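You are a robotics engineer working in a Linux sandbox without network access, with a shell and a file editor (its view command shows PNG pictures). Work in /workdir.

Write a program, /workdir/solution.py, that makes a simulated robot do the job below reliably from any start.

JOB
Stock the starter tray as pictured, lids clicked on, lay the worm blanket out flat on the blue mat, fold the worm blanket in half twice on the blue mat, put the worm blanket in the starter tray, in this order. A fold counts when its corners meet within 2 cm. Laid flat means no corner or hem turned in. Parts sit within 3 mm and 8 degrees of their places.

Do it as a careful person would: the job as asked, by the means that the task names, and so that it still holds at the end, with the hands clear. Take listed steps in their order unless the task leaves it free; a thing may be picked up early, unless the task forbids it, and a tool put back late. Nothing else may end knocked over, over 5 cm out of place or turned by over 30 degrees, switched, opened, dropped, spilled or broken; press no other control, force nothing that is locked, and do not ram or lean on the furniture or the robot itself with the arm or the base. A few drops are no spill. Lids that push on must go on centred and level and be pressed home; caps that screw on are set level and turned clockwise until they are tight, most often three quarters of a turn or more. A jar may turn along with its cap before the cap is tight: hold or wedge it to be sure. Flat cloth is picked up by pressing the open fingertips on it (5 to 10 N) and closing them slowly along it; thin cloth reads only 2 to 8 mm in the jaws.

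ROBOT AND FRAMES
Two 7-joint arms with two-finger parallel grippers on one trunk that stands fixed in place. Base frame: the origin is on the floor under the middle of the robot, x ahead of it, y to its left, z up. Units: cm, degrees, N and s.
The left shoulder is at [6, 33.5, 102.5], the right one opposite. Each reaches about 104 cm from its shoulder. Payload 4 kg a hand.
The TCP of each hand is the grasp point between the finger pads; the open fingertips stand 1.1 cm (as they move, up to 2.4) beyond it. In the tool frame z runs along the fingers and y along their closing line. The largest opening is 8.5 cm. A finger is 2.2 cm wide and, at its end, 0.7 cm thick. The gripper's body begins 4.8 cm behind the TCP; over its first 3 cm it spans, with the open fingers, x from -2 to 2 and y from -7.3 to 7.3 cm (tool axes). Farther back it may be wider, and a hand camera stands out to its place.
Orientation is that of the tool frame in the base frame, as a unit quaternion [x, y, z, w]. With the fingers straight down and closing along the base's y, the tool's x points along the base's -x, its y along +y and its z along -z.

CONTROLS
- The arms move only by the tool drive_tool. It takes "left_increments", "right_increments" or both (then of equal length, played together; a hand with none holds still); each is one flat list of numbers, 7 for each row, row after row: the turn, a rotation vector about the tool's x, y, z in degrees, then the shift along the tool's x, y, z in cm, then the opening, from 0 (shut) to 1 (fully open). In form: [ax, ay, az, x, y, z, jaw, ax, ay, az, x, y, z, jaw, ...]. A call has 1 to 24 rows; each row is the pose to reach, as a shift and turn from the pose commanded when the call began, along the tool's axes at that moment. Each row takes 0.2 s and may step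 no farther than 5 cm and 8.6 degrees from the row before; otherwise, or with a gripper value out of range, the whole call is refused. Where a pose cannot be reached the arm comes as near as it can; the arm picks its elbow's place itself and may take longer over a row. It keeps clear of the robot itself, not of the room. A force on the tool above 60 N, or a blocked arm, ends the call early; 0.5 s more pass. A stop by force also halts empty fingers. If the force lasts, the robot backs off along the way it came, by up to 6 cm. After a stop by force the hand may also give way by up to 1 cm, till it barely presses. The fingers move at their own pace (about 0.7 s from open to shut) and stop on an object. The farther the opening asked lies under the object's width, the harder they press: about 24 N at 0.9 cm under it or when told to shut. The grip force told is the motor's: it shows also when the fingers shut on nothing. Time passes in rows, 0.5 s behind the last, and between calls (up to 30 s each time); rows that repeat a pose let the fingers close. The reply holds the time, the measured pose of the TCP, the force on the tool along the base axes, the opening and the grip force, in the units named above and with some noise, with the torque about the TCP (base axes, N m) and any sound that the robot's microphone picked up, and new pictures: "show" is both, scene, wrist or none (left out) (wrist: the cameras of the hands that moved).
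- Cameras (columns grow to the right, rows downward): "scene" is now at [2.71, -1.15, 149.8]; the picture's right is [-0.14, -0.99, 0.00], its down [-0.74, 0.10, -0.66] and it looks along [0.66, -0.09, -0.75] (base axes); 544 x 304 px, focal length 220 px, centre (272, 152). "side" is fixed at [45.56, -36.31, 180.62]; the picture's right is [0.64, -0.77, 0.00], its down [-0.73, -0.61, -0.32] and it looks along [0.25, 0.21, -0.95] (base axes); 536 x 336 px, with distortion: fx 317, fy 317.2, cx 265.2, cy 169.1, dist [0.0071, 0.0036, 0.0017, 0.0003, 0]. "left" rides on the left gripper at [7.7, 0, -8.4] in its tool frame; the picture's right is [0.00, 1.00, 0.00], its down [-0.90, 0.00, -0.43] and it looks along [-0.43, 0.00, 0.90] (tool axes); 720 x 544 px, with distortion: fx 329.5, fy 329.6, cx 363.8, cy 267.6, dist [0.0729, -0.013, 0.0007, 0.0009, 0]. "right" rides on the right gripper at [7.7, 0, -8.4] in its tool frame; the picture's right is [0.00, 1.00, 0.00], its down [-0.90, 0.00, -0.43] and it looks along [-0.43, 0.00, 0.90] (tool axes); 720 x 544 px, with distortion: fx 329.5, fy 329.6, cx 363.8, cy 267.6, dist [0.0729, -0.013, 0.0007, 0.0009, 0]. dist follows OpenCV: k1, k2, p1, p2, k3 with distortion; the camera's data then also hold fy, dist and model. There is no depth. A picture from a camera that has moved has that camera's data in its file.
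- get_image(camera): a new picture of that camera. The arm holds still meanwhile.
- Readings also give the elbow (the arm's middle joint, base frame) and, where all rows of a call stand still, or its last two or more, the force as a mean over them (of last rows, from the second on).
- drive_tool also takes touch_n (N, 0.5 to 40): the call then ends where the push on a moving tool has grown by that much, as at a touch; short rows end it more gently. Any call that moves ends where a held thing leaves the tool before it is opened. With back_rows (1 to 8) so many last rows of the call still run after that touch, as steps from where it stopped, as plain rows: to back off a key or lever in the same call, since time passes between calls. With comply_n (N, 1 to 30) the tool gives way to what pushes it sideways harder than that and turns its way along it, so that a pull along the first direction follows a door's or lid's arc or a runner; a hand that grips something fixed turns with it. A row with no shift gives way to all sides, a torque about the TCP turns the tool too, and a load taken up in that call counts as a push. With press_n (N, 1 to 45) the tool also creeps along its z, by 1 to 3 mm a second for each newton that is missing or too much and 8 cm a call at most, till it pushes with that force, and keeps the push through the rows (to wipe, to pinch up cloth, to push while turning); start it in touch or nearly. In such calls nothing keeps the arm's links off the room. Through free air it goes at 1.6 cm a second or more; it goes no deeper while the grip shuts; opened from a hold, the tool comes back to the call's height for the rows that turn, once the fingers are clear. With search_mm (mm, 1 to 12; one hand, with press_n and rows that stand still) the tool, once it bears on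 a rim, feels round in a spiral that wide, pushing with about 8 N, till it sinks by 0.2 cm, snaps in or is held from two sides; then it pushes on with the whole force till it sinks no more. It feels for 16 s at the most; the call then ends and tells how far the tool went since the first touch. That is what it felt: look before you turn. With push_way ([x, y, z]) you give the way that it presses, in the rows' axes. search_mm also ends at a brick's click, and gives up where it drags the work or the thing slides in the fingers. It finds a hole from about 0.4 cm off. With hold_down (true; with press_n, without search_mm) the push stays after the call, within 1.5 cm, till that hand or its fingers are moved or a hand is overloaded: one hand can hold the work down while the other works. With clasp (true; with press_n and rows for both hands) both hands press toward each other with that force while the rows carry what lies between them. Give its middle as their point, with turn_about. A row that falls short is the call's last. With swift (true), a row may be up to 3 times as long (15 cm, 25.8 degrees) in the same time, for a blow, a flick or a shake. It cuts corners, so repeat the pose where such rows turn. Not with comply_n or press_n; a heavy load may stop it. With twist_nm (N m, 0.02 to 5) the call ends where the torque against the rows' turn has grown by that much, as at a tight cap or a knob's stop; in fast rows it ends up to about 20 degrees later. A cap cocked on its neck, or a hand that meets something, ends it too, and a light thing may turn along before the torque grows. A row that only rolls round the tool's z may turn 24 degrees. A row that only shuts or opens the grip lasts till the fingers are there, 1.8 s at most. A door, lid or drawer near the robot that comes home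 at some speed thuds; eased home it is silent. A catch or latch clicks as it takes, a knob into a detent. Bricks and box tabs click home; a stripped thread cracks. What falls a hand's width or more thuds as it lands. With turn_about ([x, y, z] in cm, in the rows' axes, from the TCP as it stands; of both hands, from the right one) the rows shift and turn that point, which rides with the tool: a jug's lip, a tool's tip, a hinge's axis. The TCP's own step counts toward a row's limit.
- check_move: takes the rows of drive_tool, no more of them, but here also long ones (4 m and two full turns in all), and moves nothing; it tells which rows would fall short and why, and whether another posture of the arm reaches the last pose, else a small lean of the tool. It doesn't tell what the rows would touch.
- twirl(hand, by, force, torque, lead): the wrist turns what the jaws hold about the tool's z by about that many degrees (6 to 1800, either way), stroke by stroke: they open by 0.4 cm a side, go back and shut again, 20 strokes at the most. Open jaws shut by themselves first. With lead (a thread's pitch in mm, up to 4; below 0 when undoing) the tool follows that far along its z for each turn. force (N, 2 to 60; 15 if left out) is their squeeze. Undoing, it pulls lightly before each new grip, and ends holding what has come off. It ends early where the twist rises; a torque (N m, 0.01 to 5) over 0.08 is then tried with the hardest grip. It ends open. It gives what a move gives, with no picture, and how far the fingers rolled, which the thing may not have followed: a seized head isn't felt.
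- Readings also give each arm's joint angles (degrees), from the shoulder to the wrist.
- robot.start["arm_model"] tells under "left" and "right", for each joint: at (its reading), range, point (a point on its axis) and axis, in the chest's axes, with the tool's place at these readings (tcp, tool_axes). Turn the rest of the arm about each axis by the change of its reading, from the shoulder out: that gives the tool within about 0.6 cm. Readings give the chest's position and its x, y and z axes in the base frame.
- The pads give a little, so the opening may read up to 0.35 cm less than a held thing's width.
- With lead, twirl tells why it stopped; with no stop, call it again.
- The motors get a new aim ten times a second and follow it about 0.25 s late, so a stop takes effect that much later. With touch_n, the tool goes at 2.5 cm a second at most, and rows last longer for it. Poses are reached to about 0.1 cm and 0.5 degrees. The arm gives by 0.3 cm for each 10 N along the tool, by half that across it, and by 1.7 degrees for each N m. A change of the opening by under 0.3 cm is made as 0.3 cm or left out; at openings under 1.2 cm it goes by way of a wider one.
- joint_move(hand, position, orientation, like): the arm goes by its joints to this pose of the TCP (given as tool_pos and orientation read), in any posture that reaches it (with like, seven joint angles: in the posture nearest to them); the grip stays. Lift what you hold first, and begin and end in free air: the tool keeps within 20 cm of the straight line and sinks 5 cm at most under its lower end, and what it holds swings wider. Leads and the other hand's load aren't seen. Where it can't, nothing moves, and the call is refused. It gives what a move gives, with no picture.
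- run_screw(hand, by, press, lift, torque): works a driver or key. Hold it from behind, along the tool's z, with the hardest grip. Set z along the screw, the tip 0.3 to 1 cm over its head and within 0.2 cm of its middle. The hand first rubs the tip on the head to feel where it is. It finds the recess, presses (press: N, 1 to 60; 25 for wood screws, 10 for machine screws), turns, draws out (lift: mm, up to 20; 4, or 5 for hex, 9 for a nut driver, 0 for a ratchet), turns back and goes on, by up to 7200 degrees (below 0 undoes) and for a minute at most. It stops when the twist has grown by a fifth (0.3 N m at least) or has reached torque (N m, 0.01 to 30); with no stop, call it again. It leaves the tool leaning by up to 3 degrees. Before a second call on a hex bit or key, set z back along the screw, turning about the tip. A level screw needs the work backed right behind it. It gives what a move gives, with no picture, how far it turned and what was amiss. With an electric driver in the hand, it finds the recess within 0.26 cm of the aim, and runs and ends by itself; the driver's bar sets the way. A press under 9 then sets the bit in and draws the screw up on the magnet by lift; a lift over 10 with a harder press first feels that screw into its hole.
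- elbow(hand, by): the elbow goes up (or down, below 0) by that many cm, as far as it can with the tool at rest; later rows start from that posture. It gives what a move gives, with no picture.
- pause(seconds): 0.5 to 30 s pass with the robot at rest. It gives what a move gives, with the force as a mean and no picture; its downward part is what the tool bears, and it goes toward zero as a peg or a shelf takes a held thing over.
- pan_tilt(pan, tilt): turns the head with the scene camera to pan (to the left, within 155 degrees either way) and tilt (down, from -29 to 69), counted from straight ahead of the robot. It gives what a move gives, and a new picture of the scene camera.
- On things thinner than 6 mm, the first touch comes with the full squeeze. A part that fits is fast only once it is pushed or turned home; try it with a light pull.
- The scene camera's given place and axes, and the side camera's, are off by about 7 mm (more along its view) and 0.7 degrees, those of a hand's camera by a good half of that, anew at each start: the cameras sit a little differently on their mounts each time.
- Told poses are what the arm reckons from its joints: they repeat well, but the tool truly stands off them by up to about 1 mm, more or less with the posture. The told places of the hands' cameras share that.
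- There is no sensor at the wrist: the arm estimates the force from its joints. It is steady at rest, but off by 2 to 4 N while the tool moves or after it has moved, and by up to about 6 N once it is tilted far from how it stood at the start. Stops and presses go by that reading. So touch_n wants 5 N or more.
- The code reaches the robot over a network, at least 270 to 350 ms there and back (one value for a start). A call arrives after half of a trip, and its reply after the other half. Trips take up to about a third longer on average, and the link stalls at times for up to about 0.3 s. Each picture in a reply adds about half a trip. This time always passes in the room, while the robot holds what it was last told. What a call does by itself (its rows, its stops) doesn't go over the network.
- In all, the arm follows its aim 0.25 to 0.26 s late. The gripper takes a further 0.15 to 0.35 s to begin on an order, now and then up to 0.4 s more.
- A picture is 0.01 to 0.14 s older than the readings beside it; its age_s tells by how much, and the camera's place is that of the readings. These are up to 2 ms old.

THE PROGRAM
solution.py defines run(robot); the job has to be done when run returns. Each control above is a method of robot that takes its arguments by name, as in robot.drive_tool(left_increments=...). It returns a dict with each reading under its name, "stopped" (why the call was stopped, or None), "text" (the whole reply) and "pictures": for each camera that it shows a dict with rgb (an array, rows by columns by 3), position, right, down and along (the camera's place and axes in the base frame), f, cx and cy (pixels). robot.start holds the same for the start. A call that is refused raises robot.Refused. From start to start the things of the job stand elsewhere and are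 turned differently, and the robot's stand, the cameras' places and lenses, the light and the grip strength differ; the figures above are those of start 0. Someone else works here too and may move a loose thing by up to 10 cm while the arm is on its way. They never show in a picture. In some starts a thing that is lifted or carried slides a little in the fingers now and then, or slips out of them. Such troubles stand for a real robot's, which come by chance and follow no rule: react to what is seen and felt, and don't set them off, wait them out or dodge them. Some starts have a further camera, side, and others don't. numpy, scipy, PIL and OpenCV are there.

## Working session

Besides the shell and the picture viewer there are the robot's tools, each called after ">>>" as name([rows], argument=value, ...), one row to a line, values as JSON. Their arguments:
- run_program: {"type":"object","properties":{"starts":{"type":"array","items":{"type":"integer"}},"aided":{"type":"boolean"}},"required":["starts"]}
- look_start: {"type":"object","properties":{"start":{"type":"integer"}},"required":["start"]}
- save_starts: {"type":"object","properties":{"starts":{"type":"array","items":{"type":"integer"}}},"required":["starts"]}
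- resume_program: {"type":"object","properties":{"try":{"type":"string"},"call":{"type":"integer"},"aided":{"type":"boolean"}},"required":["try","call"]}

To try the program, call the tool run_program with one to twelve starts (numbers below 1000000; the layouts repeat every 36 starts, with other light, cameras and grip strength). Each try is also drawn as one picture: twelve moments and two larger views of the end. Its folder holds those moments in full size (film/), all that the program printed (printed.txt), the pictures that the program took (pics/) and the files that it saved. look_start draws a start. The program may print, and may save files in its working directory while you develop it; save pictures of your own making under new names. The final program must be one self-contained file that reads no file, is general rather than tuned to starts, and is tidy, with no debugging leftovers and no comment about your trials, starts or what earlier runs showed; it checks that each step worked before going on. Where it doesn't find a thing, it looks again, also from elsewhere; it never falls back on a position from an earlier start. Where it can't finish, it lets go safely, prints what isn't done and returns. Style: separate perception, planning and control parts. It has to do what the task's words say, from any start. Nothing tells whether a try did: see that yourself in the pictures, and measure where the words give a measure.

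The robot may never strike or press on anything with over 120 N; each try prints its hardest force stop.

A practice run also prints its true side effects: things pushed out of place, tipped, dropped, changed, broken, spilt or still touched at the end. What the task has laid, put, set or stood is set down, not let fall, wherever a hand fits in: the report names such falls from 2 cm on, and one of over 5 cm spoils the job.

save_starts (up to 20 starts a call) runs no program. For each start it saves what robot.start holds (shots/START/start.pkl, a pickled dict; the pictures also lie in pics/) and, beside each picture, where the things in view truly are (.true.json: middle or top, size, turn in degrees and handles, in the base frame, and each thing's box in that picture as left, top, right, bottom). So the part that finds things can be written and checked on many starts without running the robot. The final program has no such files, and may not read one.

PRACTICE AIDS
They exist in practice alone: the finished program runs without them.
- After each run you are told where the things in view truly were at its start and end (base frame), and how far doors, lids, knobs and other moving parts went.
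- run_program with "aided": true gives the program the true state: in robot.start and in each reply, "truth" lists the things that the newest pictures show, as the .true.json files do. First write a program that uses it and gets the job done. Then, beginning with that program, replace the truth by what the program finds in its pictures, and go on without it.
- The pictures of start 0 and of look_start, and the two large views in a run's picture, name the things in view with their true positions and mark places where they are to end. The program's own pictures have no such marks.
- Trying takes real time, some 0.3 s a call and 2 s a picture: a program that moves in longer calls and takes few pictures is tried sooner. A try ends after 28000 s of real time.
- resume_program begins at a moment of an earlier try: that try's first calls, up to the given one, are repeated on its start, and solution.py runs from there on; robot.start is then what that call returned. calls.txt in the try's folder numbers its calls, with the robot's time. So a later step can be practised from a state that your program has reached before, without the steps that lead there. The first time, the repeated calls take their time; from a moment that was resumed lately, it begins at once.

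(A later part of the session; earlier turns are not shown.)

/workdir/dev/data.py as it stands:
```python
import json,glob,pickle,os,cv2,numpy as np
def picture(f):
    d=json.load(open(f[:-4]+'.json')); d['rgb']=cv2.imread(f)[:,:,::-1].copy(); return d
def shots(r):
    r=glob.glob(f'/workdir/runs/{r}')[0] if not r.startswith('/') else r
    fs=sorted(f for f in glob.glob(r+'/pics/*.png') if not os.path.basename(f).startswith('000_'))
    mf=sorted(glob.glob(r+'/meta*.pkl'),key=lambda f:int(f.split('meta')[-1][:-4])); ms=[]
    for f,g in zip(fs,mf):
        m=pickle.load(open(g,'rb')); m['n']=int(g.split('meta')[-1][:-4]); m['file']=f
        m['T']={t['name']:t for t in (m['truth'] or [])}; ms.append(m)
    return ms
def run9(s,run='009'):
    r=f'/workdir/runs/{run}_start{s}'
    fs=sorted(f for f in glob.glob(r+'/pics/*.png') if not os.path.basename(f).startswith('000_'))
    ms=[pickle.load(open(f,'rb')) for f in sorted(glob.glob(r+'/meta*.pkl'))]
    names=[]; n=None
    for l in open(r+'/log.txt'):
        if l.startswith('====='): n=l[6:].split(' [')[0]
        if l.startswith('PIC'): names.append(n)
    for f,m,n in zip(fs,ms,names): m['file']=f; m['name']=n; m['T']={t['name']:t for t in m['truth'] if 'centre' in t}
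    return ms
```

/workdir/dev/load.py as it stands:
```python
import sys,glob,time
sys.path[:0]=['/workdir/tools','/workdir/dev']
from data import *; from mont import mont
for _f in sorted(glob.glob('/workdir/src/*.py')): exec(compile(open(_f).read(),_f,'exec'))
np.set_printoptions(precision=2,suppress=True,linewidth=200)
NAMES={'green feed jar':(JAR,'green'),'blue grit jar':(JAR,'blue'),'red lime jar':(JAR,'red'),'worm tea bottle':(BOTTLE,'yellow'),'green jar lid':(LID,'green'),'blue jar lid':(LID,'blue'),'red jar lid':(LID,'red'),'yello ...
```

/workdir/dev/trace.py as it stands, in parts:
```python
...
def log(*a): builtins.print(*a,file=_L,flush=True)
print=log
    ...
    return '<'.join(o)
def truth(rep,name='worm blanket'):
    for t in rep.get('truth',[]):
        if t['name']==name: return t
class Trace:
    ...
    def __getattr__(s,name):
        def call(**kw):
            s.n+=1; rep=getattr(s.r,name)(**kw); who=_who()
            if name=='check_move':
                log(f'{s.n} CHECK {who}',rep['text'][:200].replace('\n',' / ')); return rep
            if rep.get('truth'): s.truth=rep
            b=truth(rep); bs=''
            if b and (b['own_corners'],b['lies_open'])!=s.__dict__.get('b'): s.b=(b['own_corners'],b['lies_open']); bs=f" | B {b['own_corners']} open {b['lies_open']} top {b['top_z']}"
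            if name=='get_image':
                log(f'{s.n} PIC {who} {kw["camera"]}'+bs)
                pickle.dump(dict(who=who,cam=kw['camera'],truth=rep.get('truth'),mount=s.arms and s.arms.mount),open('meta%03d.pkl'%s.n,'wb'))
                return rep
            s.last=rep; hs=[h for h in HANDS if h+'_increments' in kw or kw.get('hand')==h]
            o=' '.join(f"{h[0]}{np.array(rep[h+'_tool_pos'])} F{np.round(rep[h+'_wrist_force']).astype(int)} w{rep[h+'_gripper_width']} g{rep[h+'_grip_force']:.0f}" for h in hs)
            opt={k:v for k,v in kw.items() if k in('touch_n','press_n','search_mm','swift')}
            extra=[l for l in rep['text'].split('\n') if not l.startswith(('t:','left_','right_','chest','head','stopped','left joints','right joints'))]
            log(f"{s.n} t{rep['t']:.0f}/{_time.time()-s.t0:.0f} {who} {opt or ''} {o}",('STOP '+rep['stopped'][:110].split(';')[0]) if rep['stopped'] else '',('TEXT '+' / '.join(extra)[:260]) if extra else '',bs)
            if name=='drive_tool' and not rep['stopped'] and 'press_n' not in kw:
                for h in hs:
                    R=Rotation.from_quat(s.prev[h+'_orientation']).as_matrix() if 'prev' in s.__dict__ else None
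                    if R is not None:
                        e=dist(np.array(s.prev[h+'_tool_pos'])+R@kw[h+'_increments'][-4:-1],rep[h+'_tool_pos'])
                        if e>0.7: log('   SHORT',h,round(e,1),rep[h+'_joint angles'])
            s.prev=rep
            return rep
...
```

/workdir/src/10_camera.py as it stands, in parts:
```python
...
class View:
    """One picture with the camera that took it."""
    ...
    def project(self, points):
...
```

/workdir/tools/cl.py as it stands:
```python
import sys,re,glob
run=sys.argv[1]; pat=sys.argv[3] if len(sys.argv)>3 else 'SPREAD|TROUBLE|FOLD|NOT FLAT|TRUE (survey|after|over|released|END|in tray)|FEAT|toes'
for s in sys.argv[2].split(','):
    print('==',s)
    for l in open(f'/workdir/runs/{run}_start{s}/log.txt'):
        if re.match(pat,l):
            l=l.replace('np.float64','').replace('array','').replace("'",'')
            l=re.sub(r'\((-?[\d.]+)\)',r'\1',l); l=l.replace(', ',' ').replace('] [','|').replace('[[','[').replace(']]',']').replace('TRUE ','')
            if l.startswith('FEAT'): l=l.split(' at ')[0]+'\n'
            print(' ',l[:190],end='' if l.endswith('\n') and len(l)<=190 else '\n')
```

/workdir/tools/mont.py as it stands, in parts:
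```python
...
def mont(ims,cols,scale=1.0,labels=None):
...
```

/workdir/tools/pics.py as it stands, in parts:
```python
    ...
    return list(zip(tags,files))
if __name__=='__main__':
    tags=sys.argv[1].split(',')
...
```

```bash
cd /workdir && for s in 0 1 4 5 7 8 9 11; do python tools/cl.py 014 $s 'SPREAD|TROUBLE|FOLD|TRUE (drawn|after|over|released|pinched|END|in tray)|toes' | awk '/^==/{print;next} /SPREAD/{buf="";} {buf=buf $0 "\n"} END{printf "%s",buf}' | sed -e 's/ dist / /' | cut -c1-150; done
```

```text
== 0
  SPREAD 36.3 -1 plain
  drawn [55.9 26.1 77.8|56.0 -8.6 74.3|81.5 -9.6 74.5|79.5 27.5 74.7] open 0.9 top 77.8 [34.9 25.5 37.2 23.8 44.1 43.1]
  released [54.6 27.7 75.5|56.0 -8.7 74.3|81.5 -9.6 74.5|79.5 27.5 74.7] open 0.92 top 76.7 [36.4 25.5 37.2 24.9 46.0 43.2]
  after spread [54.3 27.7 74.7|55.4 -8.3 74.3|80.7 -9.8 74.7|79.5 27.4 74.7] open 0.92 top 76.0 [36.0 25.3 37.2 25.2 45.9 43.1]
  FOLD 1 0 {left: (-41 9) right: (45 0)}
  pinched [54.4 27.8 74.6|55.0 -8.3 75.1|79.9 -9.1 74.4|80.3 26.3 74.3] open 0.86 top 76.2 [36.1 24.9 35.4 25.9 44.9 42.9]
  over [54.3 27.7 74.6|54.4 26.0 75.9|79.8 25.8 75.3|80.4 26.3 74.3] open 0.43 top 77.6 [2.1 25.4 1.3 26.1 25.6 26.1]
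  toes {left: (([79.06 26.52 75.3 ]) -41) right: (([55.03 26.56 75.24]) 45)} low {left: ([79.51 27.11]) right: ([54.39 27.12])}
  released [54.3 27.7 74.6|55.0 29.6 77.7|79.7 29.9 75.8|80.4 26.3 74.3] open 0.48 top 78.7 [3.7 24.8 4.0 26.1 25.5 25.8]
  after brush [54.3 27.7 74.6|55.0 29.7 77.6|79.7 29.9 75.8|80.4 26.3 74.3] open 0.48 top 78.6 [3.7 24.8 4.0 26.1 25.5 25.8]
  after pat [54.4 27.8 74.6|55.0 29.8 77.4|79.7 29.9 75.8|80.4 26.3 74.3] open 0.48 top 78.6 [3.5 24.8 4.0 26.0 25.4 25.8]
  FOLD 2 0 {left: (43 0) right: (-8 47)}
  pinched [54.4 27.8 74.6|56.3 31.4 74.4|79.5 28.7 76.3|80.4 26.3 74.5] open 0.46 top 77.1 [4.1 23.4 3.1 26.0 25.2 24.6]
  over [54.4 27.8 74.6|56.6 31.6 74.6|69.1 29.6 87.0|74.2 15.8 74.3] open 0.29 top 87.9 [4.4 17.7 19.4 23.2 19.3 23.7]
  toes {left: (([67.56 28.12 85.08]) 43) right: (([67.47 13.18 85.21]) -5)} low {left: ([54.29 31.04]) right: ([54.88 12.17])}
  released [54.4 27.8 74.6|56.9 31.6 74.6|70.1 29.4 77.1|74.1 15.7 74.4] open 0.3 top 81.4 [4.5 13.6 14.5 23.1 16.0 23.4]
  after brush [54.3 27.7 74.4|56.3 31.3 74.2|70.1 29.4 77.2|74.1 15.7 74.4] open 0.31 top 81.4 [4.1 14.2 14.5 23.2 16.1 23.7]
  after pat [54.3 27.7 74.4|56.3 31.3 74.2|70.1 29.4 77.2|74.1 15.7 74.4] open 0.31 top 81.4 [4.1 14.2 14.5 23.2 16.1 23.7]
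  pinched [55.4 27.1 74.5|56.6 30.6 74.3|69.3 29.9 77.2|74.1 15.7 74.4] open 0.28 top 80.8 [3.7 13.0 15.2 21.9 14.4 23.0]
  in tray [86.0 -34.1 76.7|71.9 -16.7 74.8|81.5 -13.4 75.1|80.7 -15.0 74.7] open 0.31 top 79.9 [22.5 10.2 1.8 19.9 21.2 9.0]
  released [86.3 -34.1 76.2|72.2 -16.6 74.5|81.5 -13.4 75.1|80.7 -15.1 74.7] open 0.34 top 79.8 [22.5 9.9 1.9 19.9 21.3 8.6]
  END [86.3 -34.1 76.2|72.2 -16.6 74.5|81.5 -13.4 75.1|80.7 -15.1 74.7] open 0.34 top 79.8 [22.5 9.9 1.9 19.9 21.3 8.6]
== 1
  SPREAD 36.3 1 press
  drawn [55.0 -9.6 74.5|56.6 26.7 76.2|80.6 26.7 76.7|80.0 -8.2 76.4] open 0.9 top 76.7 [36.4 24.0 34.9 25.1 44.5 42.0]
  released [55.0 -9.6 74.5|56.7 26.6 76.2|81.4 27.6 75.8|81.3 -8.3 75.1] open 0.94 top 76.2 [36.3 24.7 35.9 26.3 45.6 42.7]
  after wipe [55.3 -9.0 74.5|56.7 26.8 76.2|82.4 28.3 75.7|81.4 -8.2 75.2] open 0.95 top 76.2 [35.9 25.7 36.5 26.1 46.1 42.8]
  FOLD 1 0 {left: (-44 9) right: (45 0)}
  pinched [55.5 -8.8 74.5|56.6 26.3 76.2|82.3 28.2 75.8|80.7 -7.8 75.6] open 0.92 top 76.2 [35.2 25.8 36.0 25.2 45.7 41.8]
  over [56.7 26.3 75.4|56.3 26.9 76.0|82.8 28.8 74.4|83.1 27.9 76.4] open 0.44 top 76.6 [0.9 26.6 2.2 26.5 26.2 26.8]
  toes {left: (([82.47 28.53 75.11]) -45) right: (([57.45 27.06 75.36]) 45)} low {left: ([83.2  28.72]) right: ([56.75 27.61])}
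  released [57.1 26.2 75.6|56.3 26.9 76.0|82.8 28.8 74.3|83.0 27.8 76.8] open 0.44 top 76.8 [1.1 26.6 2.7 26.0 25.9 26.7]
  after brush [57.0 26.9 75.2|56.1 27.0 75.9|82.8 28.8 74.3|83.6 28.7 76.3] open 0.45 top 76.5 [1.1 26.8 2.2 26.7 25.9 27.6]
  after pat [57.0 26.8 75.4|56.1 27.0 75.9|82.8 28.8 74.4|83.3 28.9 76.1] open 0.45 top 76.4 [1.0 26.8 1.8 26.4 25.9 27.3]
  FOLD 2 0 {left: (43 1) right: (-2 55)}
  pinched [57.5 26.7 75.7|56.3 26.8 76.1|81.4 28.1 75.3|81.5 28.2 76.6] open 0.43 top 77.1 [1.3 25.1 1.3 24.1 23.9 25.2]
  over [57.6 26.8 75.7|56.3 26.8 76.1|68.3 28.5 86.2|68.5 28.7 87.5] open 0.21 top 88.1 [1.4 15.8 1.3 16.2 15.1 16.8]
  toes {left: (([68.17 28.43 85.14]) 43) right: (([65.81 14.33 85.27]) -2)} low {left: ([57.81 29.77]) right: ([55.8  13.46])}
  released [57.5 26.8 75.7|56.3 26.7 76.1|68.7 26.7 77.4|67.1 27.4 77.4] open 0.23 top 79.9 [1.3 12.5 1.7 9.8 11.3 10.9]
  after brush [55.1 30.3 75.1|56.1 26.8 76.0|68.6 26.8 77.7|65.9 27.7 77.2] open 0.23 top 78.3 [3.7 12.6 2.9 11.3 14.2 9.9]
  after pat [55.2 30.2 75.2|56.1 26.8 76.0|68.6 26.7 77.6|66.0 27.7 77.2] open 0.23 top 78.3 [3.6 12.6 2.8 11.3 14.1 10.0]
  pinched [57.1 30.6 76.1|56.4 25.4 76.0|68.7 26.6 77.6|66.2 28.1 76.9] open 0.19 top 78.6 [5.2 12.5 3.0 9.5 12.4 10.2]
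  in tray [72.2 -17.0 77.0|85.6 -35.2 74.5|78.7 -14.7 75.5|89.3 -15.3 79.2] open 0.29 top 79.3 [22.7 21.7 11.2 17.3 7.1 20.8]
  released [71.0 -17.8 75.6|85.5 -35.2 74.5|78.7 -14.7 75.5|89.2 -15.3 79.2] open 0.31 top 79.3 [22.7 21.6 11.1 18.7 8.3 20.8]
  END [71.0 -17.8 75.6|85.5 -35.2 74.5|78.7 -14.7 75.5|89.2 -15.3 79.2] open 0.31 top 79.3 [22.7 21.6 11.1 18.7 8.3 20.8]
== 4
  SPREAD 36.3 1 press
  drawn [56.0 29.2 74.3|54.3 -8.5 74.9|80.7 -8.8 74.8|81.5 27.0 74.4] open 0.89 top 76.0 [37.7 26.4 35.8 25.6 45.3 44.7]
  released [56.0 29.2 74.3|54.3 -8.5 74.9|80.8 -8.2 74.6|82.2 26.4 75.3] open 0.91 top 75.9 [37.7 26.5 34.6 26.4 44.9 44.7]
  after spread [56.0 29.2 74.3|54.3 -8.5 74.9|80.0 -9.7 74.4|82.0 26.7 74.9] open 0.92 top 75.8 [37.7 25.7 36.5 26.1 45.7 44.8]
  FOLD 1 0.5 {left: (-45 8) right: (42 0)}
  pinched [55.1 27.9 74.3|55.3 -8.8 74.6|79.7 -9.5 75.6|81.8 26.5 75.0] open 0.89 top 76.5 [36.7 24.4 36.1 26.7 44.8 44.1]
  over [55.0 27.9 74.3|56.1 27.2 75.4|82.4 26.3 76.3|81.9 26.5 74.8] open 0.44 top 76.3 [1.7 26.3 1.6 26.9 27.5 25.8]
  toes {left: (([80.87 26.33 75.12]) 0) right: (([56.6  28.24 75.15]) 6)} low {left: ([81.53 26.78]) right: ([56.05 28.87])}
  released [55.0 27.9 74.3|56.5 31.7 76.0|82.9 29.4 75.1|82.0 26.5 74.4] open 0.51 top 76.0 [4.4 26.5 3.1 27.0 28.0 26.1]
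  after brush [55.0 27.9 74.3|56.5 31.8 76.0|83.0 29.7 74.7|82.2 26.4 74.4] open 0.51 top 76.0 [4.5 26.6 3.4 27.2 28.1 26.3]
  after pat [55.0 27.9 74.3|56.5 31.7 76.0|83.0 29.7 74.8|82.2 26.4 74.3] open 0.51 top 76.0 [4.4 26.6 3.4 27.2 28.1 26.3]
  FOLD 2 0.5 {left: (42 0) right: (-5 51)}
  pinched [55.0 27.9 74.3|57.0 31.7 76.0|81.9 28.9 74.3|82.1 26.2 74.3] open 0.48 top 76.2 [4.6 25.1 2.7 27.2 26.9 25.8]
  over [55.0 27.9 74.3|57.0 31.8 76.0|57.5 30.7 75.9|63.4 12.4 76.2] open 0.21 top 77.9 [4.7 1.2 19.2 17.7 4.1 20.4]
  toes {left: (([56.57 29.9  75.9 ]) 42) right: (([54.38 14.08 76.03]) -6)} low {left: ([56.11 31.83]) right: ([54.06 12.18])}
  released [55.0 27.9 74.3|57.1 31.7 76.1|52.9 29.1 77.0|63.5 12.2 76.2] open 0.22 top 77.8 [4.7 5.0 20.0 18.0 3.6 20.5]
  after brush [55.0 27.9 74.3|56.2 33.2 74.1|47.7 33.7 70.6|60.3 10.6 76.2] open 0.31 top 76.8 [5.4 9.2 26.9 18.2 10.0 23.1]
  after pat [55.0 27.9 74.3|56.2 33.2 74.1|47.7 33.7 70.6|60.2 10.6 75.9] open 0.31 top 76.7 [5.4 9.2 26.8 18.1 10.0 23.0]
  pinched [55.0 27.9 74.3|55.7 32.6 74.7|47.6 34.0 72.1|57.3 11.2 75.6] open 0.3 top 77.6 [4.8 8.6 25.0 16.9 9.8 21.5]
  in tray [93.5 -26.5 74.1|88.5 -16.2 76.1|76.1 -14.9 75.2|79.6 -35.8 74.5] open 0.34 top 79.1 [11.6 12.5 21.2 16.7 20.9 21.6]
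  released [93.5 -26.6 74.1|88.5 -16.2 76.1|76.2 -15.0 74.6|79.6 -35.8 74.5] open 0.35 top 79.2 [11.7 12.4 21.1 16.7 20.8 21.6]
  END [93.5 -26.6 74.1|88.5 -16.2 76.1|76.2 -15.0 74.6|79.6 -35.8 74.5] open 0.35 top 79.2 [11.7 12.4 21.1 16.7 20.8 21.6]
== 5
  SPREAD 26.2 1 pull
  drawn [80.4 -10.1 75.4|78.3 26.0 74.3|51.9 25.3 74.1|54.1 -9.6 76.0] open 0.9 top 76.3 [36.2 26.4 35.0 26.3 45.5 43.1]
  released [80.0 -10.5 74.8|78.3 25.9 74.3|52.0 25.3 74.1|54.1 -11.3 75.4] open 0.92 top 76.3 [36.4 26.3 36.7 25.9 45.5 44.4]
  after wipe [80.8 -11.3 74.6|78.3 25.9 74.3|52.0 25.3 74.1|53.7 -11.0 74.7] open 0.96 top 75.5 [37.3 26.3 36.3 27.1 46.6 44.4]
  FOLD 1 0.5 {left: (-43 10) right: (47 0)}
  pinched [80.0 -10.5 74.3|78.3 25.9 74.3|51.7 24.5 74.1|54.8 -10.3 75.5] open 0.93 top 76.0 [36.4 26.6 35.0 25.2 45.0 43.2]
  over [78.8 25.4 75.5|78.5 25.9 74.3|51.7 24.6 74.1|53.2 24.6 76.5] open 0.45 top 77.0 [1.3 26.8 2.8 25.6 27.1 25.4]
  toes {left: (([77.94 25.34 75.43]) 3) right: (([52.91 24.59 75.42]) 3)} low {left: ([78.39 25.87]) right: ([52.27 25.05])}
  released [78.6 26.4 76.2|78.5 25.9 74.3|51.7 24.6 74.1|53.0 24.4 75.9] open 0.46 top 76.6 [2.0 26.8 2.2 25.7 27.0 25.6]
  after brush [78.5 27.3 76.4|78.8 25.8 74.3|51.7 24.6 74.1|52.8 25.0 75.1] open 0.47 top 76.4 [2.6 27.1 1.5 25.8 27.0 26.0]
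  after pat [78.5 27.4 76.4|79.1 26.1 74.3|51.7 24.6 74.1|53.0 24.8 74.7] open 0.47 top 76.4 [2.5 27.4 1.4 25.7 27.0 26.1]
  FOLD 2 0.5 {left: (50 0) right: (-9 42)}
  pinched [77.8 28.1 76.5|78.2 26.7 74.3|51.8 24.6 74.1|53.5 24.1 75.0] open 0.43 top 77.7 [2.6 26.5 2.0 24.7 26.3 24.8]
  over [73.2 27.8 82.8|78.0 21.1 74.3|51.8 24.6 74.1|53.5 24.4 75.1] open 0.36 top 84.7 [11.8 26.4 2.0 21.4 23.3 24.7]
  toes {left: (([72.11 26.44 80.61]) 49) right: (([72.25 12.34 82.17]) -6)} low {left: ([53.23 26.49]) right: ([52.24  9.94])}
  released [75.0 26.0 74.4|78.0 21.0 74.3|51.8 24.6 74.1|53.5 24.4 75.1] open 0.4 top 78.7 [5.8 26.4 2.0 21.6 23.2 24.7]
  after brush [75.0 26.1 74.3|78.0 21.0 74.3|51.7 24.6 74.1|52.8 24.8 74.7] open 0.4 top 78.6 [5.9 26.5 1.3 22.2 23.3 25.5]
  after pat [75.0 26.1 74.3|78.0 21.0 74.3|51.7 24.6 74.1|52.8 24.8 74.9] open 0.4 top 78.6 [5.9 26.5 1.4 22.2 23.3 25.5]
  pinched [75.0 25.9 74.4|78.0 21.0 74.3|51.8 24.8 74.1|55.4 24.7 75.6] open 0.38 top 78.5 [5.7 26.5 3.9 19.7 23.2 22.9]
  in tray [90.8 -16.0 76.3|80.5 -16.0 74.5|84.7 -40.0 77.9|73.6 -19.3 76.3] open 0.33 top 80.0 [10.5 24.6 23.5 17.5 24.8 7.9]
  released [90.8 -16.0 76.3|80.5 -16.0 74.5|84.6 -40.0 77.9|73.5 -18.9 75.8] open 0.34 top 79.7 [10.5 24.6 23.9 17.5 24.8 7.7]
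  END [90.8 -16.0 76.3|80.5 -16.0 74.5|84.6 -40.0 77.9|73.5 -18.9 75.8] open 0.34 top 79.7 [10.5 24.6 23.9 17.5 24.8 7.7]
== 7
  SPREAD 26.2 1 press
  drawn [54.9 26.7 74.3|55.1 -10.3 75.4|80.7 -10.0 76.9|81.1 24.1 74.3] open 0.92 top 76.9 [37.0 25.6 34.2 26.3 44.9 43.1]
  released [55.0 26.7 74.3|56.0 -10.7 74.3|81.2 -10.9 76.4|81.1 24.1 74.3] open 0.94 top 76.4 [37.4 25.3 35.1 26.2 45.9 42.9]
  after wipe [54.6 26.0 74.3|54.1 -11.6 74.3|80.9 -11.8 75.1|81.0 23.9 74.3] open 0.98 top 75.2 [37.6 26.8 35.7 26.5 46.1 44.5]
  FOLD 1 0.5 {left: (-44 11) right: (43 0)}
== 8
  SPREAD 36.3 1 pull
  drawn [55.7 29.7 74.8|53.3 -7.9 75.3|80.6 -8.5 75.0|81.9 27.8 76.2] open 0.93 top 76.2 [37.7 27.3 36.3 26.3 45.6 45.8]
  released [55.7 29.7 74.8|53.3 -7.8 75.3|80.5 -8.5 74.7|82.0 27.7 75.7] open 0.96 top 75.9 [37.6 27.2 36.2 26.4 45.5 45.7]
  after spread [55.6 29.7 74.8|53.6 -7.8 75.4|80.4 -8.6 74.7|81.3 28.0 74.7] open 0.97 top 75.6 [37.6 26.8 36.6 25.8 45.6 45.3]
  FOLD 1 1 {left: (-48 8) right: (42 0)}
== 9
  SPREAD 36.3 1 plain
  drawn [79.9 -8.2 76.2|80.0 26.1 74.7|54.7 26.8 74.3|55.2 -11.0 74.4] open 0.89 top 76.3 [34.3 25.3 37.8 24.9 43.2 44.6]
  released [80.2 -7.8 76.8|80.6 26.1 74.3|54.7 26.8 74.3|55.2 -11.0 74.4] open 0.92 top 76.8 [34.0 25.9 37.8 25.3 43.1 45.0]
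  after wipe [80.8 -8.6 76.1|80.1 25.3 74.3|54.7 26.8 74.3|55.2 -11.0 74.4] open 0.96 top 76.1 [34.0 25.4 37.8 25.8 44.0 44.0]
  FOLD 1 1 {left: (-45 10) right: (45 0)}
== 11
  SPREAD 26.2 1 pull
  drawn [53.8 26.6 74.3|54.1 -9.7 74.8|80.7 -9.7 75.1|81.6 26.3 74.3] open 0.93 top 76.0 [36.3 26.6 36.0 27.8 45.2 45.3]
  released [53.8 26.6 74.3|54.4 -9.7 74.3|80.6 -10.3 74.5|81.6 26.3 74.3] open 0.96 top 75.7 [36.3 26.2 36.6 27.8 45.6 45.1]
  after wipe [53.8 25.8 74.3|53.3 -10.4 74.7|79.8 -12.1 74.3|81.2 25.3 74.3] open 0.99 top 75.6 [36.2 26.6 37.4 27.4 46.0 45.3]
  FOLD 1 1 {left: (-47 9) right: (43 0)}
```

```bash
cd /workdir && cat > tools/show.py <<'EOF'
# show.py run start pattern first count cols scale [crop] -> v/a.png ; marks true blanket corners
exec(open('/workdir/dev/load.py').read())
import re
def marked(m,crop=None):
    d=picture(m['file']); v=View(d,(m['mount'] or {}).get(m['cam'])); im=d['rgb'][:,:,::-1].copy()
    im=np.clip(im.astype(float)*min(2.0,200/np.percentile(im,95)),0,255).astype(np.uint8)
    b=m['T'].get('worm blanket')
    if b:
        for i,c in enumerate(b['own_corners']):
            u=v.project(np.array(c)).astype(int); cv2.circle(im,tuple(u),3,(0,0,255),-1); cv2.putText(im,str(i),tuple(u+[4,-4]),0,0.6,(0,255,0),2)
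    return im if crop is None else im[crop[2]:crop[3],crop[0]:crop[1]]
def pick(run,s,pat): return [m for m in shots(f'{run}_start{s}') if re.search(pat,m['who']+' '+m['cam'])]
if __name__=='__main__':
    run,ss,pat,sl,cols,scale=sys.argv[1:7]; crop=[int(x) for x in sys.argv[7].split(',')] if len(sys.argv)>7 else None
    ims=[];lab=[]
    for s in ss.split(','):
        ms=pick(run,s,pat); ms=eval(f'ms[{sl}]') if ':' in sl else [ms[int(i)] for i in sl.split(',') if -len(ms)<=int(i)<len(ms)]
        for m in ms: ims.append(marked(m,crop)); lab.append(f"s{s} #{m['n']} {m['cam'][0]} {m['who'].split('<')[0]}")
    cv2.imwrite('v/a.png',mont(ims,int(cols),float(scale),lab))
EOF
python tools/show.py 014 0,4 '^fold|survey<fold' 0:7 4 0.7 130,600,60,500
```

```text
(no output)
```

View /workdir/v/a.png

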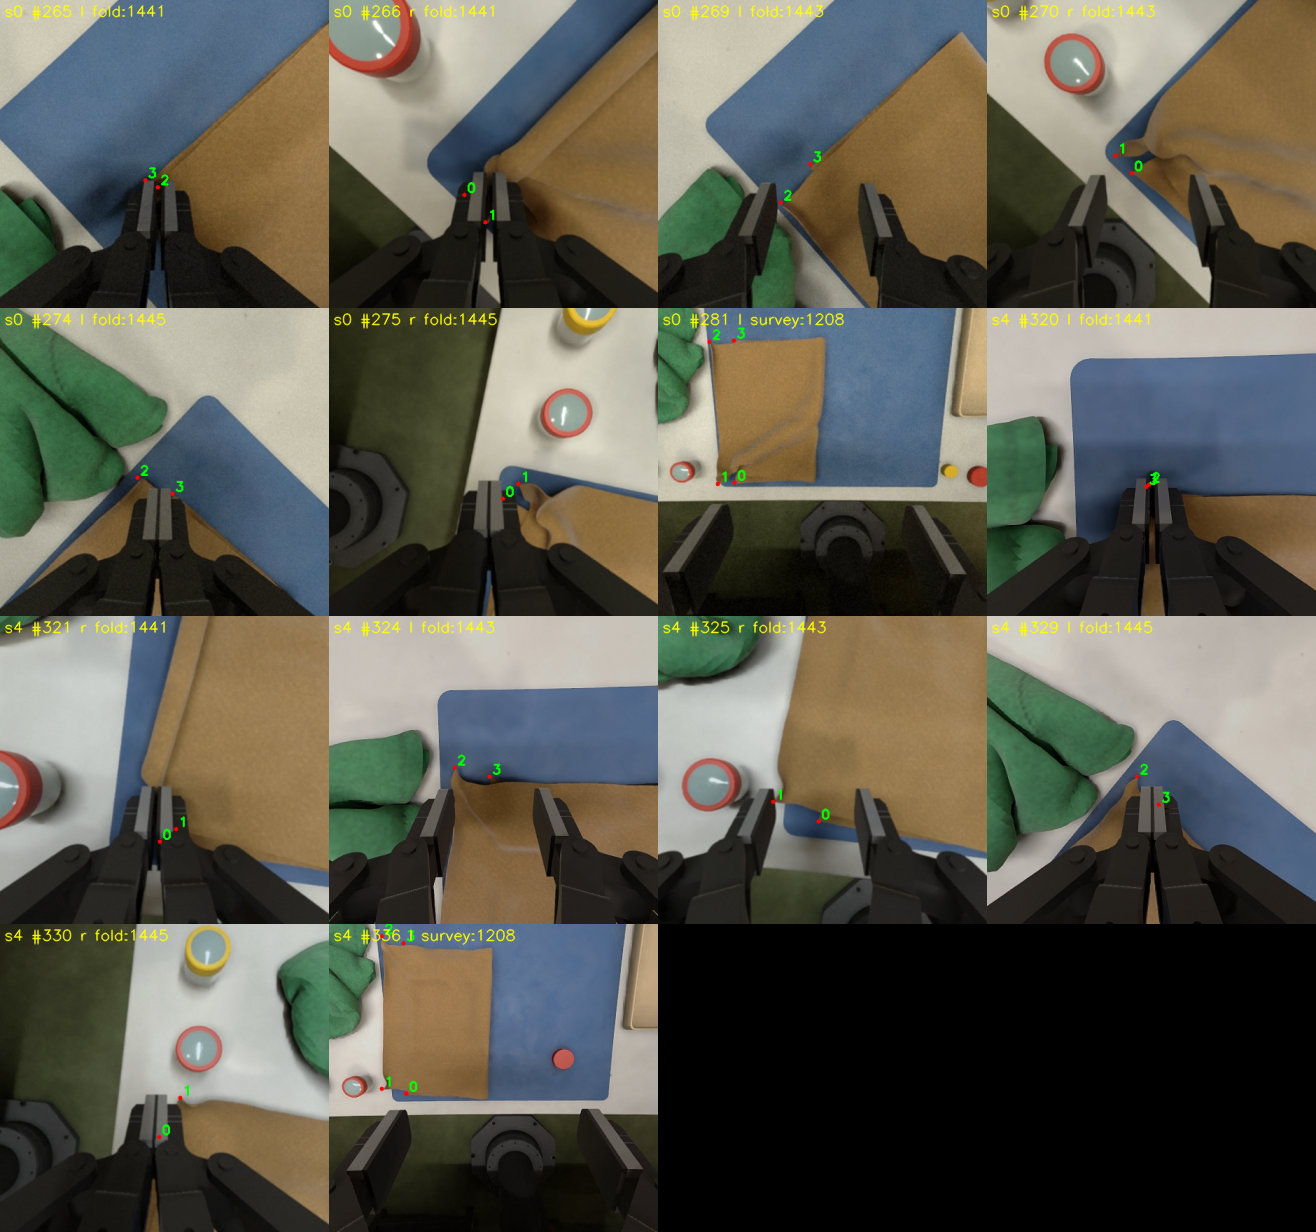

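```bash
cd /workdir && python tools/show.py 014 1,5 '^fold|survey<fold' 0,1,2,3,6,7 4 0.7 130,600,60,500; grep -h -A12 "^FOLD 2" runs/014_start0/log.txt runs/014_start5/log.txt | grep -E "CHECK|SHORT" | cut -c1-260
```

```text
282 CHECK can_move:905<fold<main every row is in reach
290 CHECK can_move:905<fold<main left hand would fall short: row 2 (row 2: the arm would meet the other arm; short by 1.2 cm and 0.0 degrees; another posture of the arm reaches the last pose)
291 CHECK can_move:905<fold<main left hand would fall short: row 2 (row 2: the arm would meet the other arm; short by 1.2 cm and 0.0 degrees; another posture of the arm reaches the last pose)
292 CHECK can_move:905<fold<main left hand would fall short: row 2 (row 2: the arm would meet the other arm; short by 1.2 cm and 0.0 degrees; another posture of the arm reaches the last pose)
292 CHECK can_move:905<fold<main every row is in reach
300 CHECK can_move:905<fold<main left hand would fall short: row 1 (row 1: the arm would meet the other arm; short by 2.4 cm and 2.0 degrees; no clear posture reaches the last pose from here; it does with the tool turned by [-10.0, -
301 CHECK can_move:905<fold<main left hand would fall short: row 1, 2 (row 1: the arm would meet the other arm; short by 4.5 cm and 2.0 degrees; no clear posture reaches the last pose from here; it does with the tool turned by [-4.0,
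302 CHECK can_move:905<fold<main left hand would fall short: row 1, 2, 3 (row 1: the arm would meet the other arm; short by 5.5 cm and 0.0 degrees; no clear posture reaches the last pose from here; it does with the tool turned by [2.
```

View /workdir/v/a.png

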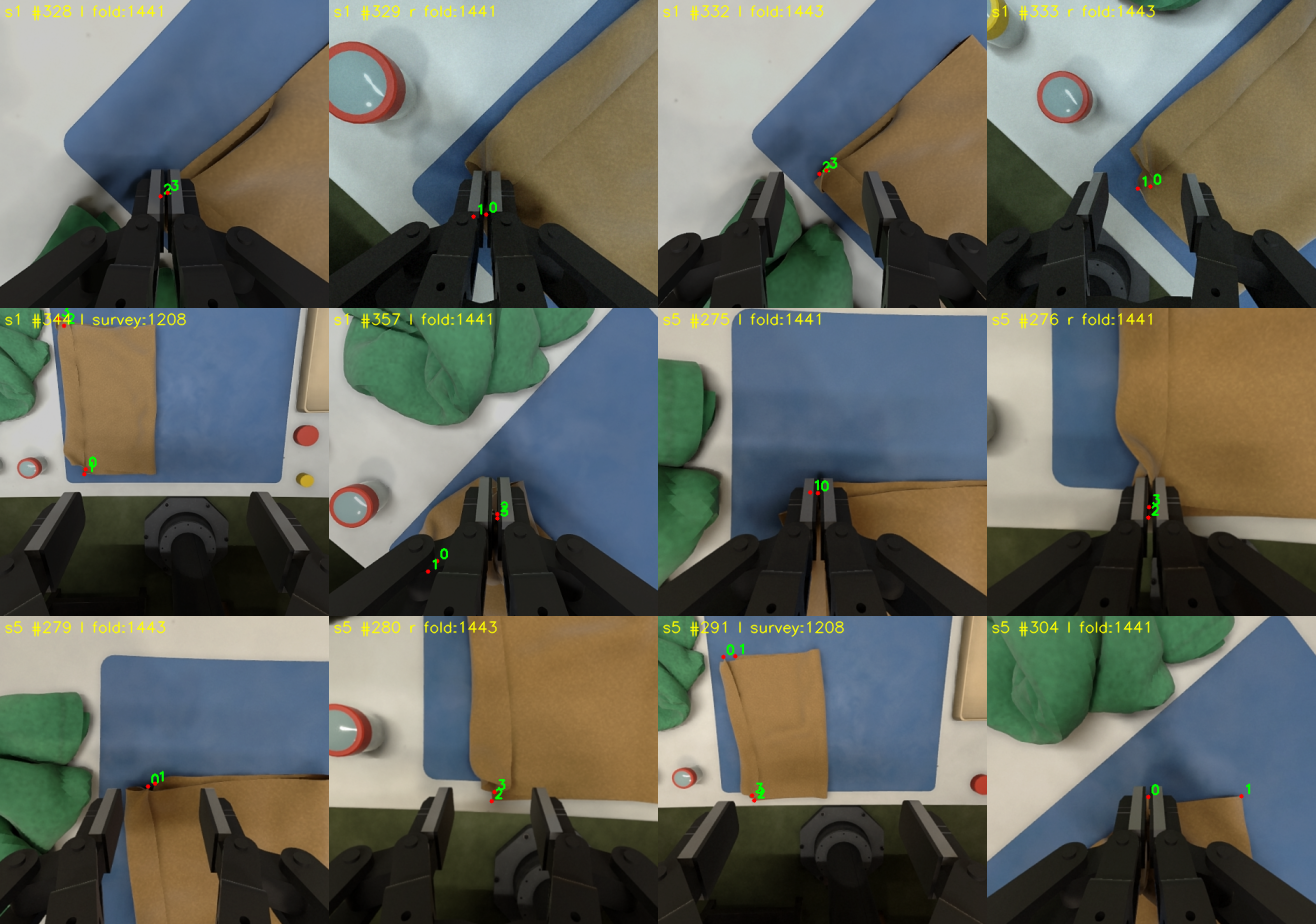

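```bash
cd /workdir && cat > tools/tr.py <<'EOF'
import sys,re
run,ss,pat,n=sys.argv[1],sys.argv[2],sys.argv[3],int(sys.argv[4])
def short(l):
    l=re.sub(r' t\d+/\d+','',l.rstrip()); l=re.sub(r' \| B.*','',l) if len(sys.argv)<6 else l; l=re.sub(r'\s+',' ',l); l=l.replace('[ ','[').replace(' ]',']').replace("'",'')
    l=re.sub(r'^(\d+ \w+):\d+<(\w+)<?\S*',r'\1<\2',l); return l[:210 if len(sys.argv)<6 else 300]
for s in ss.split(','):
    L=[l for l in open(f'/workdir/runs/{run}_start{s}/log.txt') if ' PIC ' not in l]
    for i,l in enumerate(L):
        if re.search(pat,l):
            print('==',s); [print('  ',short(x)) for x in L[max(0,i-n):i+1]]
EOF
python tools/tr.py 014 0,2,3,6,9,10,11 '^TROUBLE (the blanket is not|stopped)' 2 | head -70; python tools/tr.py 014 8,9,11 '^Traceback' 2
```

```text
== 0
   224 take<take_diagonal {press_n: 6} r[51.23 -1.33 76.8] F[-1 1 6] w0.0 g17 
   225 take<take_diagonal r[51.19 -1.46 76.95] F[0 1 0] w0.0 g16 
   TROUBLE the blanket is not in the fingers
== 2
   421 take<take_diagonal {press_n: 6} r[50.97 -6.26 76.64] F[3 0 6] w0.0 g33
   422 take<take_diagonal r[50.84 -6.29 76.92] F[0 0 1] w0.0 g33
   TROUBLE the blanket is not in the fingers
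== 6
   284 take<take_diagonal {press_n: 6} r[68.26 -10.59 78.85] F[1 1 2] w0.0 g30 
   285 take<take_diagonal r[68.23 -10.65 79.2] F[0 1 -1] w0.0 g31
   TROUBLE the blanket is not in the fingers
== 9
   252 take<take_diagonal r[61.21 -14.27 76.75] F[-1 1 0] w0.08 g38 
   253 swing<open_up l[75.99 28.95 103.8] F[0 -1 0] w0.2 g38 r[75.89 -13.01 103.77] F[-2 1 2] w0.0 g38 
   TROUBLE the blanket is not in the fingers
== 10
   253 draw_strip<take_diagonal r[59.29 23.17 120.9] F[0 -1 -1] w0.12 g33 
   254 draw_strip<take_diagonal r[59.74 -3.01 90.95] F[2 0 0] w0.0 g27 STOP stopped in row 15 (right hand): the held thing left the tool 
   TROUBLE stopped in row 15 (right hand): the held thing left the tool
== 10
   280 take<take_diagonal {press_n: 6} r[51.35 3.23 76.67] F[-1 1 5] w0.0 g26 
   281 take<take_diagonal r[51.45 3.06 76.86] F[2 0 0] w0.0 g26
   TROUBLE the blanket is not in the fingers
== 10
   294 take<take_diagonal {press_n: 6} l[51.64 7.21 76.64] F[1 1 6] w0.2 g3 
   295 take<take_diagonal l[51.59 7.24 76.8] F[1 0 2] w0.0 g32 
   TROUBLE the blanket is not in the fingers
== 10
   309 take<improve {press_n: 6} l[51.06 25.33 76.77] F[0 -2 6] w0.0 g26 r[51.31 7.05 76.77] F[0 2 6] w0.04 g3 
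   310 take<improve l[51.16 25.33 77.11] F[2 -1 2] w0.0 g26 r[51.36 6.78 76.84] F[1 2 0] w0.0 g1 
   TROUBLE the blanket is not in the fingers
== 10
   324 take<improve {press_n: 6} l[50.23 24.73 76.61] F[-1 0 7] w0.2 g12 r[51.09 6.89 76.79] F[0 1 7] w0.04 g1 
   325 take<improve l[50.33 24.83 76.91] F[0 1 1] w0.2 g12 r[51.21 6.62 76.98] F[1 1 0] w0.0 g0 
   TROUBLE the blanket is not in the fingers
== 10
   341 take<improve {press_n: 6} l[49.12 28.04 76.05] F[1 -2 5] w0.0 g26 r[51.71 8.97 76.71] F[1 0 5] w0.2 g33 
   342 take<improve l[49.15 28.05 76.45] F[2 -1 1] w0.0 g26 r[51.68 8.75 76.88] F[1 1 0] w0.2 g33 
   TROUBLE the blanket is not in the fingers
== 10
   371 take<take_diagonal r[54.27 -8.09 77.09] F[1 0 -1] w0.08 g33 
   372 draw_strip<take_diagonal r[57.54 11.4 110.1] F[0 0 0] w0.0 g26 STOP stopped in row 11 (right hand): the held thing left the tool 
   TROUBLE stopped in row 11 (right hand): the held thing left the tool
== 11
   226 take<take_diagonal {press_n: 6} l[73. 4.82 76.95] F[-2 1 7] w0.4 g3 
   227 take<take_diagonal l[72.96 4.82 77.07] F[0 0 1] w0.0 g18 
   TROUBLE the blanket is not in the fingers
== 8
   318 take<fold {press_n: 6} l[79.04 -7.52 76.96] F[-5 -2 5] w0.32 g6 r[54.73 -7.16 76.83] F[0 -4 6] w0.17 g4 
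   319 take<fold l[79.04 -7.26 77.01] F[-4 -1 1] w0.32 g6 r[54.59 -7.09 76.9] F[1 -3 2] w0.04 g1 
   Traceback (most recent call last):
== 9
   344 take<fold {press_n: 6} l[79.17 -8.58 76.91] F[-1 -2 6] w0.36 g11 r[56.35 -9.94 76.89] F[-2 2 6] w0.0 g31 
   345 take<fold l[79.37 -8.1 76.93] F[0 -1 1] w0.32 g11 r[56.33 -10.1 77.1] F[0 2 1] w0.0 g30 STOP stopped in row 3 (right hand): the held thing left the tool 
   Traceback (most recent call last):
== 11
   286 take<fold {press_n: 6} l[78.28 -10.69 77.02] F[0 -1 6] w0.28 g4 r[54.81 -10.54 76.99] F[0 -1 7] w0.0 g19 
   287 take<fold l[78.35 -10.46 77.17] F[0 0 3] w0.28 g3 r[54.67 -10.58 77.14] F[0 0 -2] w0.0 g19 
   Traceback (most recent call last):
```

```bash
cd /workdir && python tools/tr.py 014 2,3 '^TROUBLE a (move|corner)' 4;  python tools/tr.py 014 6 '^TROUBLE a (move|corner)' 3 | head -5; cat runs/014_start*/log.txt | grep -E "press_n.*w[0-1]\.[0-9]+ g" | grep take: | grep -o " w[0-9.]*" | sort | uniq -c | awk '{printf "%s:%s ",$2,$1}'
```

```text
== 2
   SPREAD 26.2 -1 pull
   377 swing<spread l[76.09 18.46 91.77] F[0 1 0] w0.28 g8 r[56.68 15.29 93.82] F[-2 0 1] w0.24 g5 TEXT left hand out of reach, approached as far as the arm can: row 7 (row 7: the arm would meet the other arm; sho
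    SHORT left 21.9 [6.8, 80.2, -107.6, 35.5, 121.4, 108.6, -86.9]
    SHORT right 19.1 [44.4, 59.0, -29.3, 38.8, 46.7, 84.8, -87.9]
   TROUBLE a move was refused: row 1 steps farther than a row can; nothing moved
== 3
   279 survey<survey l[63.12 11.11 108.95] F[-1 0 0] w8.28 g0
   TRUE survey [[72.5, 15.9, 74.3], [56.7, -15.4, 76.0], [66.4, -4.0, 74.3], [52.2, 26.4, 74.1]] open 0.49 top 78.4 dist [35.1, 15.1, 33.6, 22.9, 20.8, 42.1]
   281 take<open_up l[67.19 -0.58 86.17] F[0 -1 0] w4.49 g0 TEXT left hand out of reach, approached as far as the arm can: row 7 (row 7: the arm would meet the other arm; short by 4.6 cm and 0.0 degrees)
    SHORT left 4.7 [29.4, 53.2, -12.5, 61.5, 30.1, 55.2, -61.7]
   TROUBLE a corner is out of reach
== 3
   SPREAD 26.2 -1 plain
   492 swing<spread l[79.01 15.61 102.53] F[-1 -2 -3] w0.27 g36 r[56.4 12.6 103.63] F[0 0 -3] w0.24 g10 TEXT left hand out of reach, approached as far as the arm can: row 11 (row 11: the arm would meet the other a
    SHORT left 10.7 [6.7, 69.5, -97.3, 36.2, 111.4, 99.6, -65.0]
    SHORT right 8.9 [43.3, 52.3, -34.3, 37.4, 52.1, 92.4, -83.0]
   TROUBLE a move was refused: row 1 steps farther than a row can; nothing moved
== 6
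   295 rest<take_diagonal r[52.03 -21.99 103.95] F[1 -1 1] w8.53 g0
   296 take<take_diagonal l[57.61 -6.88 92.79] F[-1 -2 2] w5.05 g0 TEXT left hand out of reach, approached as far as the arm can: row 7 (row 7: the arm would meet the other arm; short by 3.5 cm and 6.0 degrees)
    SHORT left 11.7 [41.9, 52.2, -12.2, 50.6, 29.4, 78.8, -94.7]
   TROUBLE a corner is out of reach
w0.0:8 w0.04:2 w0.08:1 w0.12:1 w0.15:1 w0.16:2 w0.17:4 w0.19:2 w0.2:14 w0.21:1 w0.23:4 w0.24:13 w0.25:2 w0.27:9 w0.28:15 w0.29:1 w0.32:10 w0.33:6 w0.35:2 w0.36:9 w0.4:11 w0.41:2 w0.43:1 w0.44:3 w0.45:2 w0.53:2 w0.56:1 w0.6:1 w0.63:1 w0.64:1 w0.65:1 w0.67:1 w0.68:1 w0.76:1 w0.77:1 w0.8:2 w0.84:2 w0.88:1 w0.89:1 
```

```bash
cd /workdir && for s in 8 9 11; do grep -B5 "^Traceback" runs/014_start$s/log.txt | head -5 | sed -E 's/ t[0-9]+\/[0-9]+ take:[0-9]+<fold<main//; s/ +/ /g' | cut -c1-250; done; python tools/show.py 014 8,9,11,7 '^take.*<fold' 0:2 4 0.9 180,540,100,400
```

```text
315 PIC take:1228<fold<main right
316 l[79.29 -7.03 77.21] F[-1 0 1] w4.43 g0 r[54.41 -6.95 77.17] F[0 0 1] w4.43 g0 
317 {'press_n': 6} l[79.28 -7.04 76.79] F[-1 1 2] w4.43 g0 r[54.47 -6.95 76.7 ] F[ 0 -2 -1] w4.43 g0 | B [[55.6, 29.7, 74.8], [53.4, -7.8, 75.2], [80.4, -8.6, 74.7], [81.3, 28.0, 74.7]] open 0.97 top 75.6
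318 {'press_n': 6} l[79.04 -7.52 76.96] F[-5 -2 5] w0.32 g6 r[54.73 -7.16 76.83] F[ 0 -4 6] w0.17 g4 | B [[54.8, 28.8, 74.8], [53.6, -7.7, 74.3], [80.0, -8.4, 74.3], [81.3, 28.0, 74.7]] open 0.94 top 75.6
319 l[79.04 -7.26 77.01] F[-4 -1 1] w0.32 g6 r[54.59 -7.09 76.9 ] F[ 1 -3 2] w0.04 g1 | B [[54.8, 28.8, 74.9], [53.5, -7.4, 74.2], [80.0, -8.2, 74.3], [81.3, 28.0, 74.7]] open 0.93 top 75.6
341 PIC take:1228<fold<main right
342 l[79.38 -8.14 76.76] F[ 2 -1 2] w4.44 g0 r[ 56.43 -10.09 77.02] F[-2 2 0] w4.44 g0 | B [[80.7, -8.6, 76.1], [80.1, 25.3, 74.3], [54.7, 26.8, 74.3], [55.2, -11.0, 74.4]] open 0.96 top 76.1
343 {'press_n': 6} l[79.42 -8.17 76.72] F[0 0 6] w4.44 g1 r[ 56.36 -10.04 76.57] F[-1 0 7] w4.44 g0 | B [[80.6, -8.6, 76.2], [80.1, 25.3, 74.3], [54.7, 26.8, 74.3], [55.2, -11.0, 74.4]] open 0.96 top 76.2
344 {'press_n': 6} l[79.17 -8.58 76.91] F[-1 -2 6] w0.36 g11 r[56.35 -9.94 76.89] F[-2 2 6] w0.0 g31 | B [[79.6, -9.0, 76.8], [80.5, 24.5, 74.3], [54.6, 26.1, 74.3], [55.3, -10.6, 74.3]] open 0.9 top 76.8
345 l[79.37 -8.1 76.93] F[ 0 -1 1] w0.32 g11 r[ 56.33 -10.1 77.1 ] F[0 2 1] w0.0 g30 STOP stopped in row 3 (right hand): the held thing left the tool | B [[79.8, -8.5, 76.8], [80.5, 24.5, 74.3], [54.6, 26.1, 74.3], [56.1, -11.3, 74.5]] open 0.9 top 7
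 SHORT left 1.2 [22.4, 73.9, -19.2, 35.2, 9.4, 44.1, 18.6]
 SHORT right 0.7 [4.4, 44.6, -24.4, 107.7, 42.8, 14.7, -16.4]
285 {'press_n': 6} l[ 78.42 -10.31 76.87] F[0 2 5] w4.44 g0 r[ 54.94 -10.57 77.91] F[-1 -2 6] w4.56 g1 
286 {'press_n': 6} l[ 78.28 -10.69 77.02] F[ 0 -1 6] w0.28 g4 r[ 54.81 -10.54 76.99] F[ 0 -1 7] w0.0 g19 | B [[54.0, 25.8, 74.3], [53.5, -10.9, 74.4], [79.4, -11.9, 75.7], [81.7, 24.2, 74.3]] open 0.96 top 75.9
287 l[ 78.35 -10.46 77.17] F[0 0 3] w0.28 g3 r[ 54.67 -10.58 77.14] F[ 0 0 -2] w0.0 g19 | B [[54.0, 25.7, 74.3], [53.3, -11.0, 74.4], [79.5, -11.6, 75.8], [81.7, 24.2, 74.3]] open 0.97 top 76.0
```

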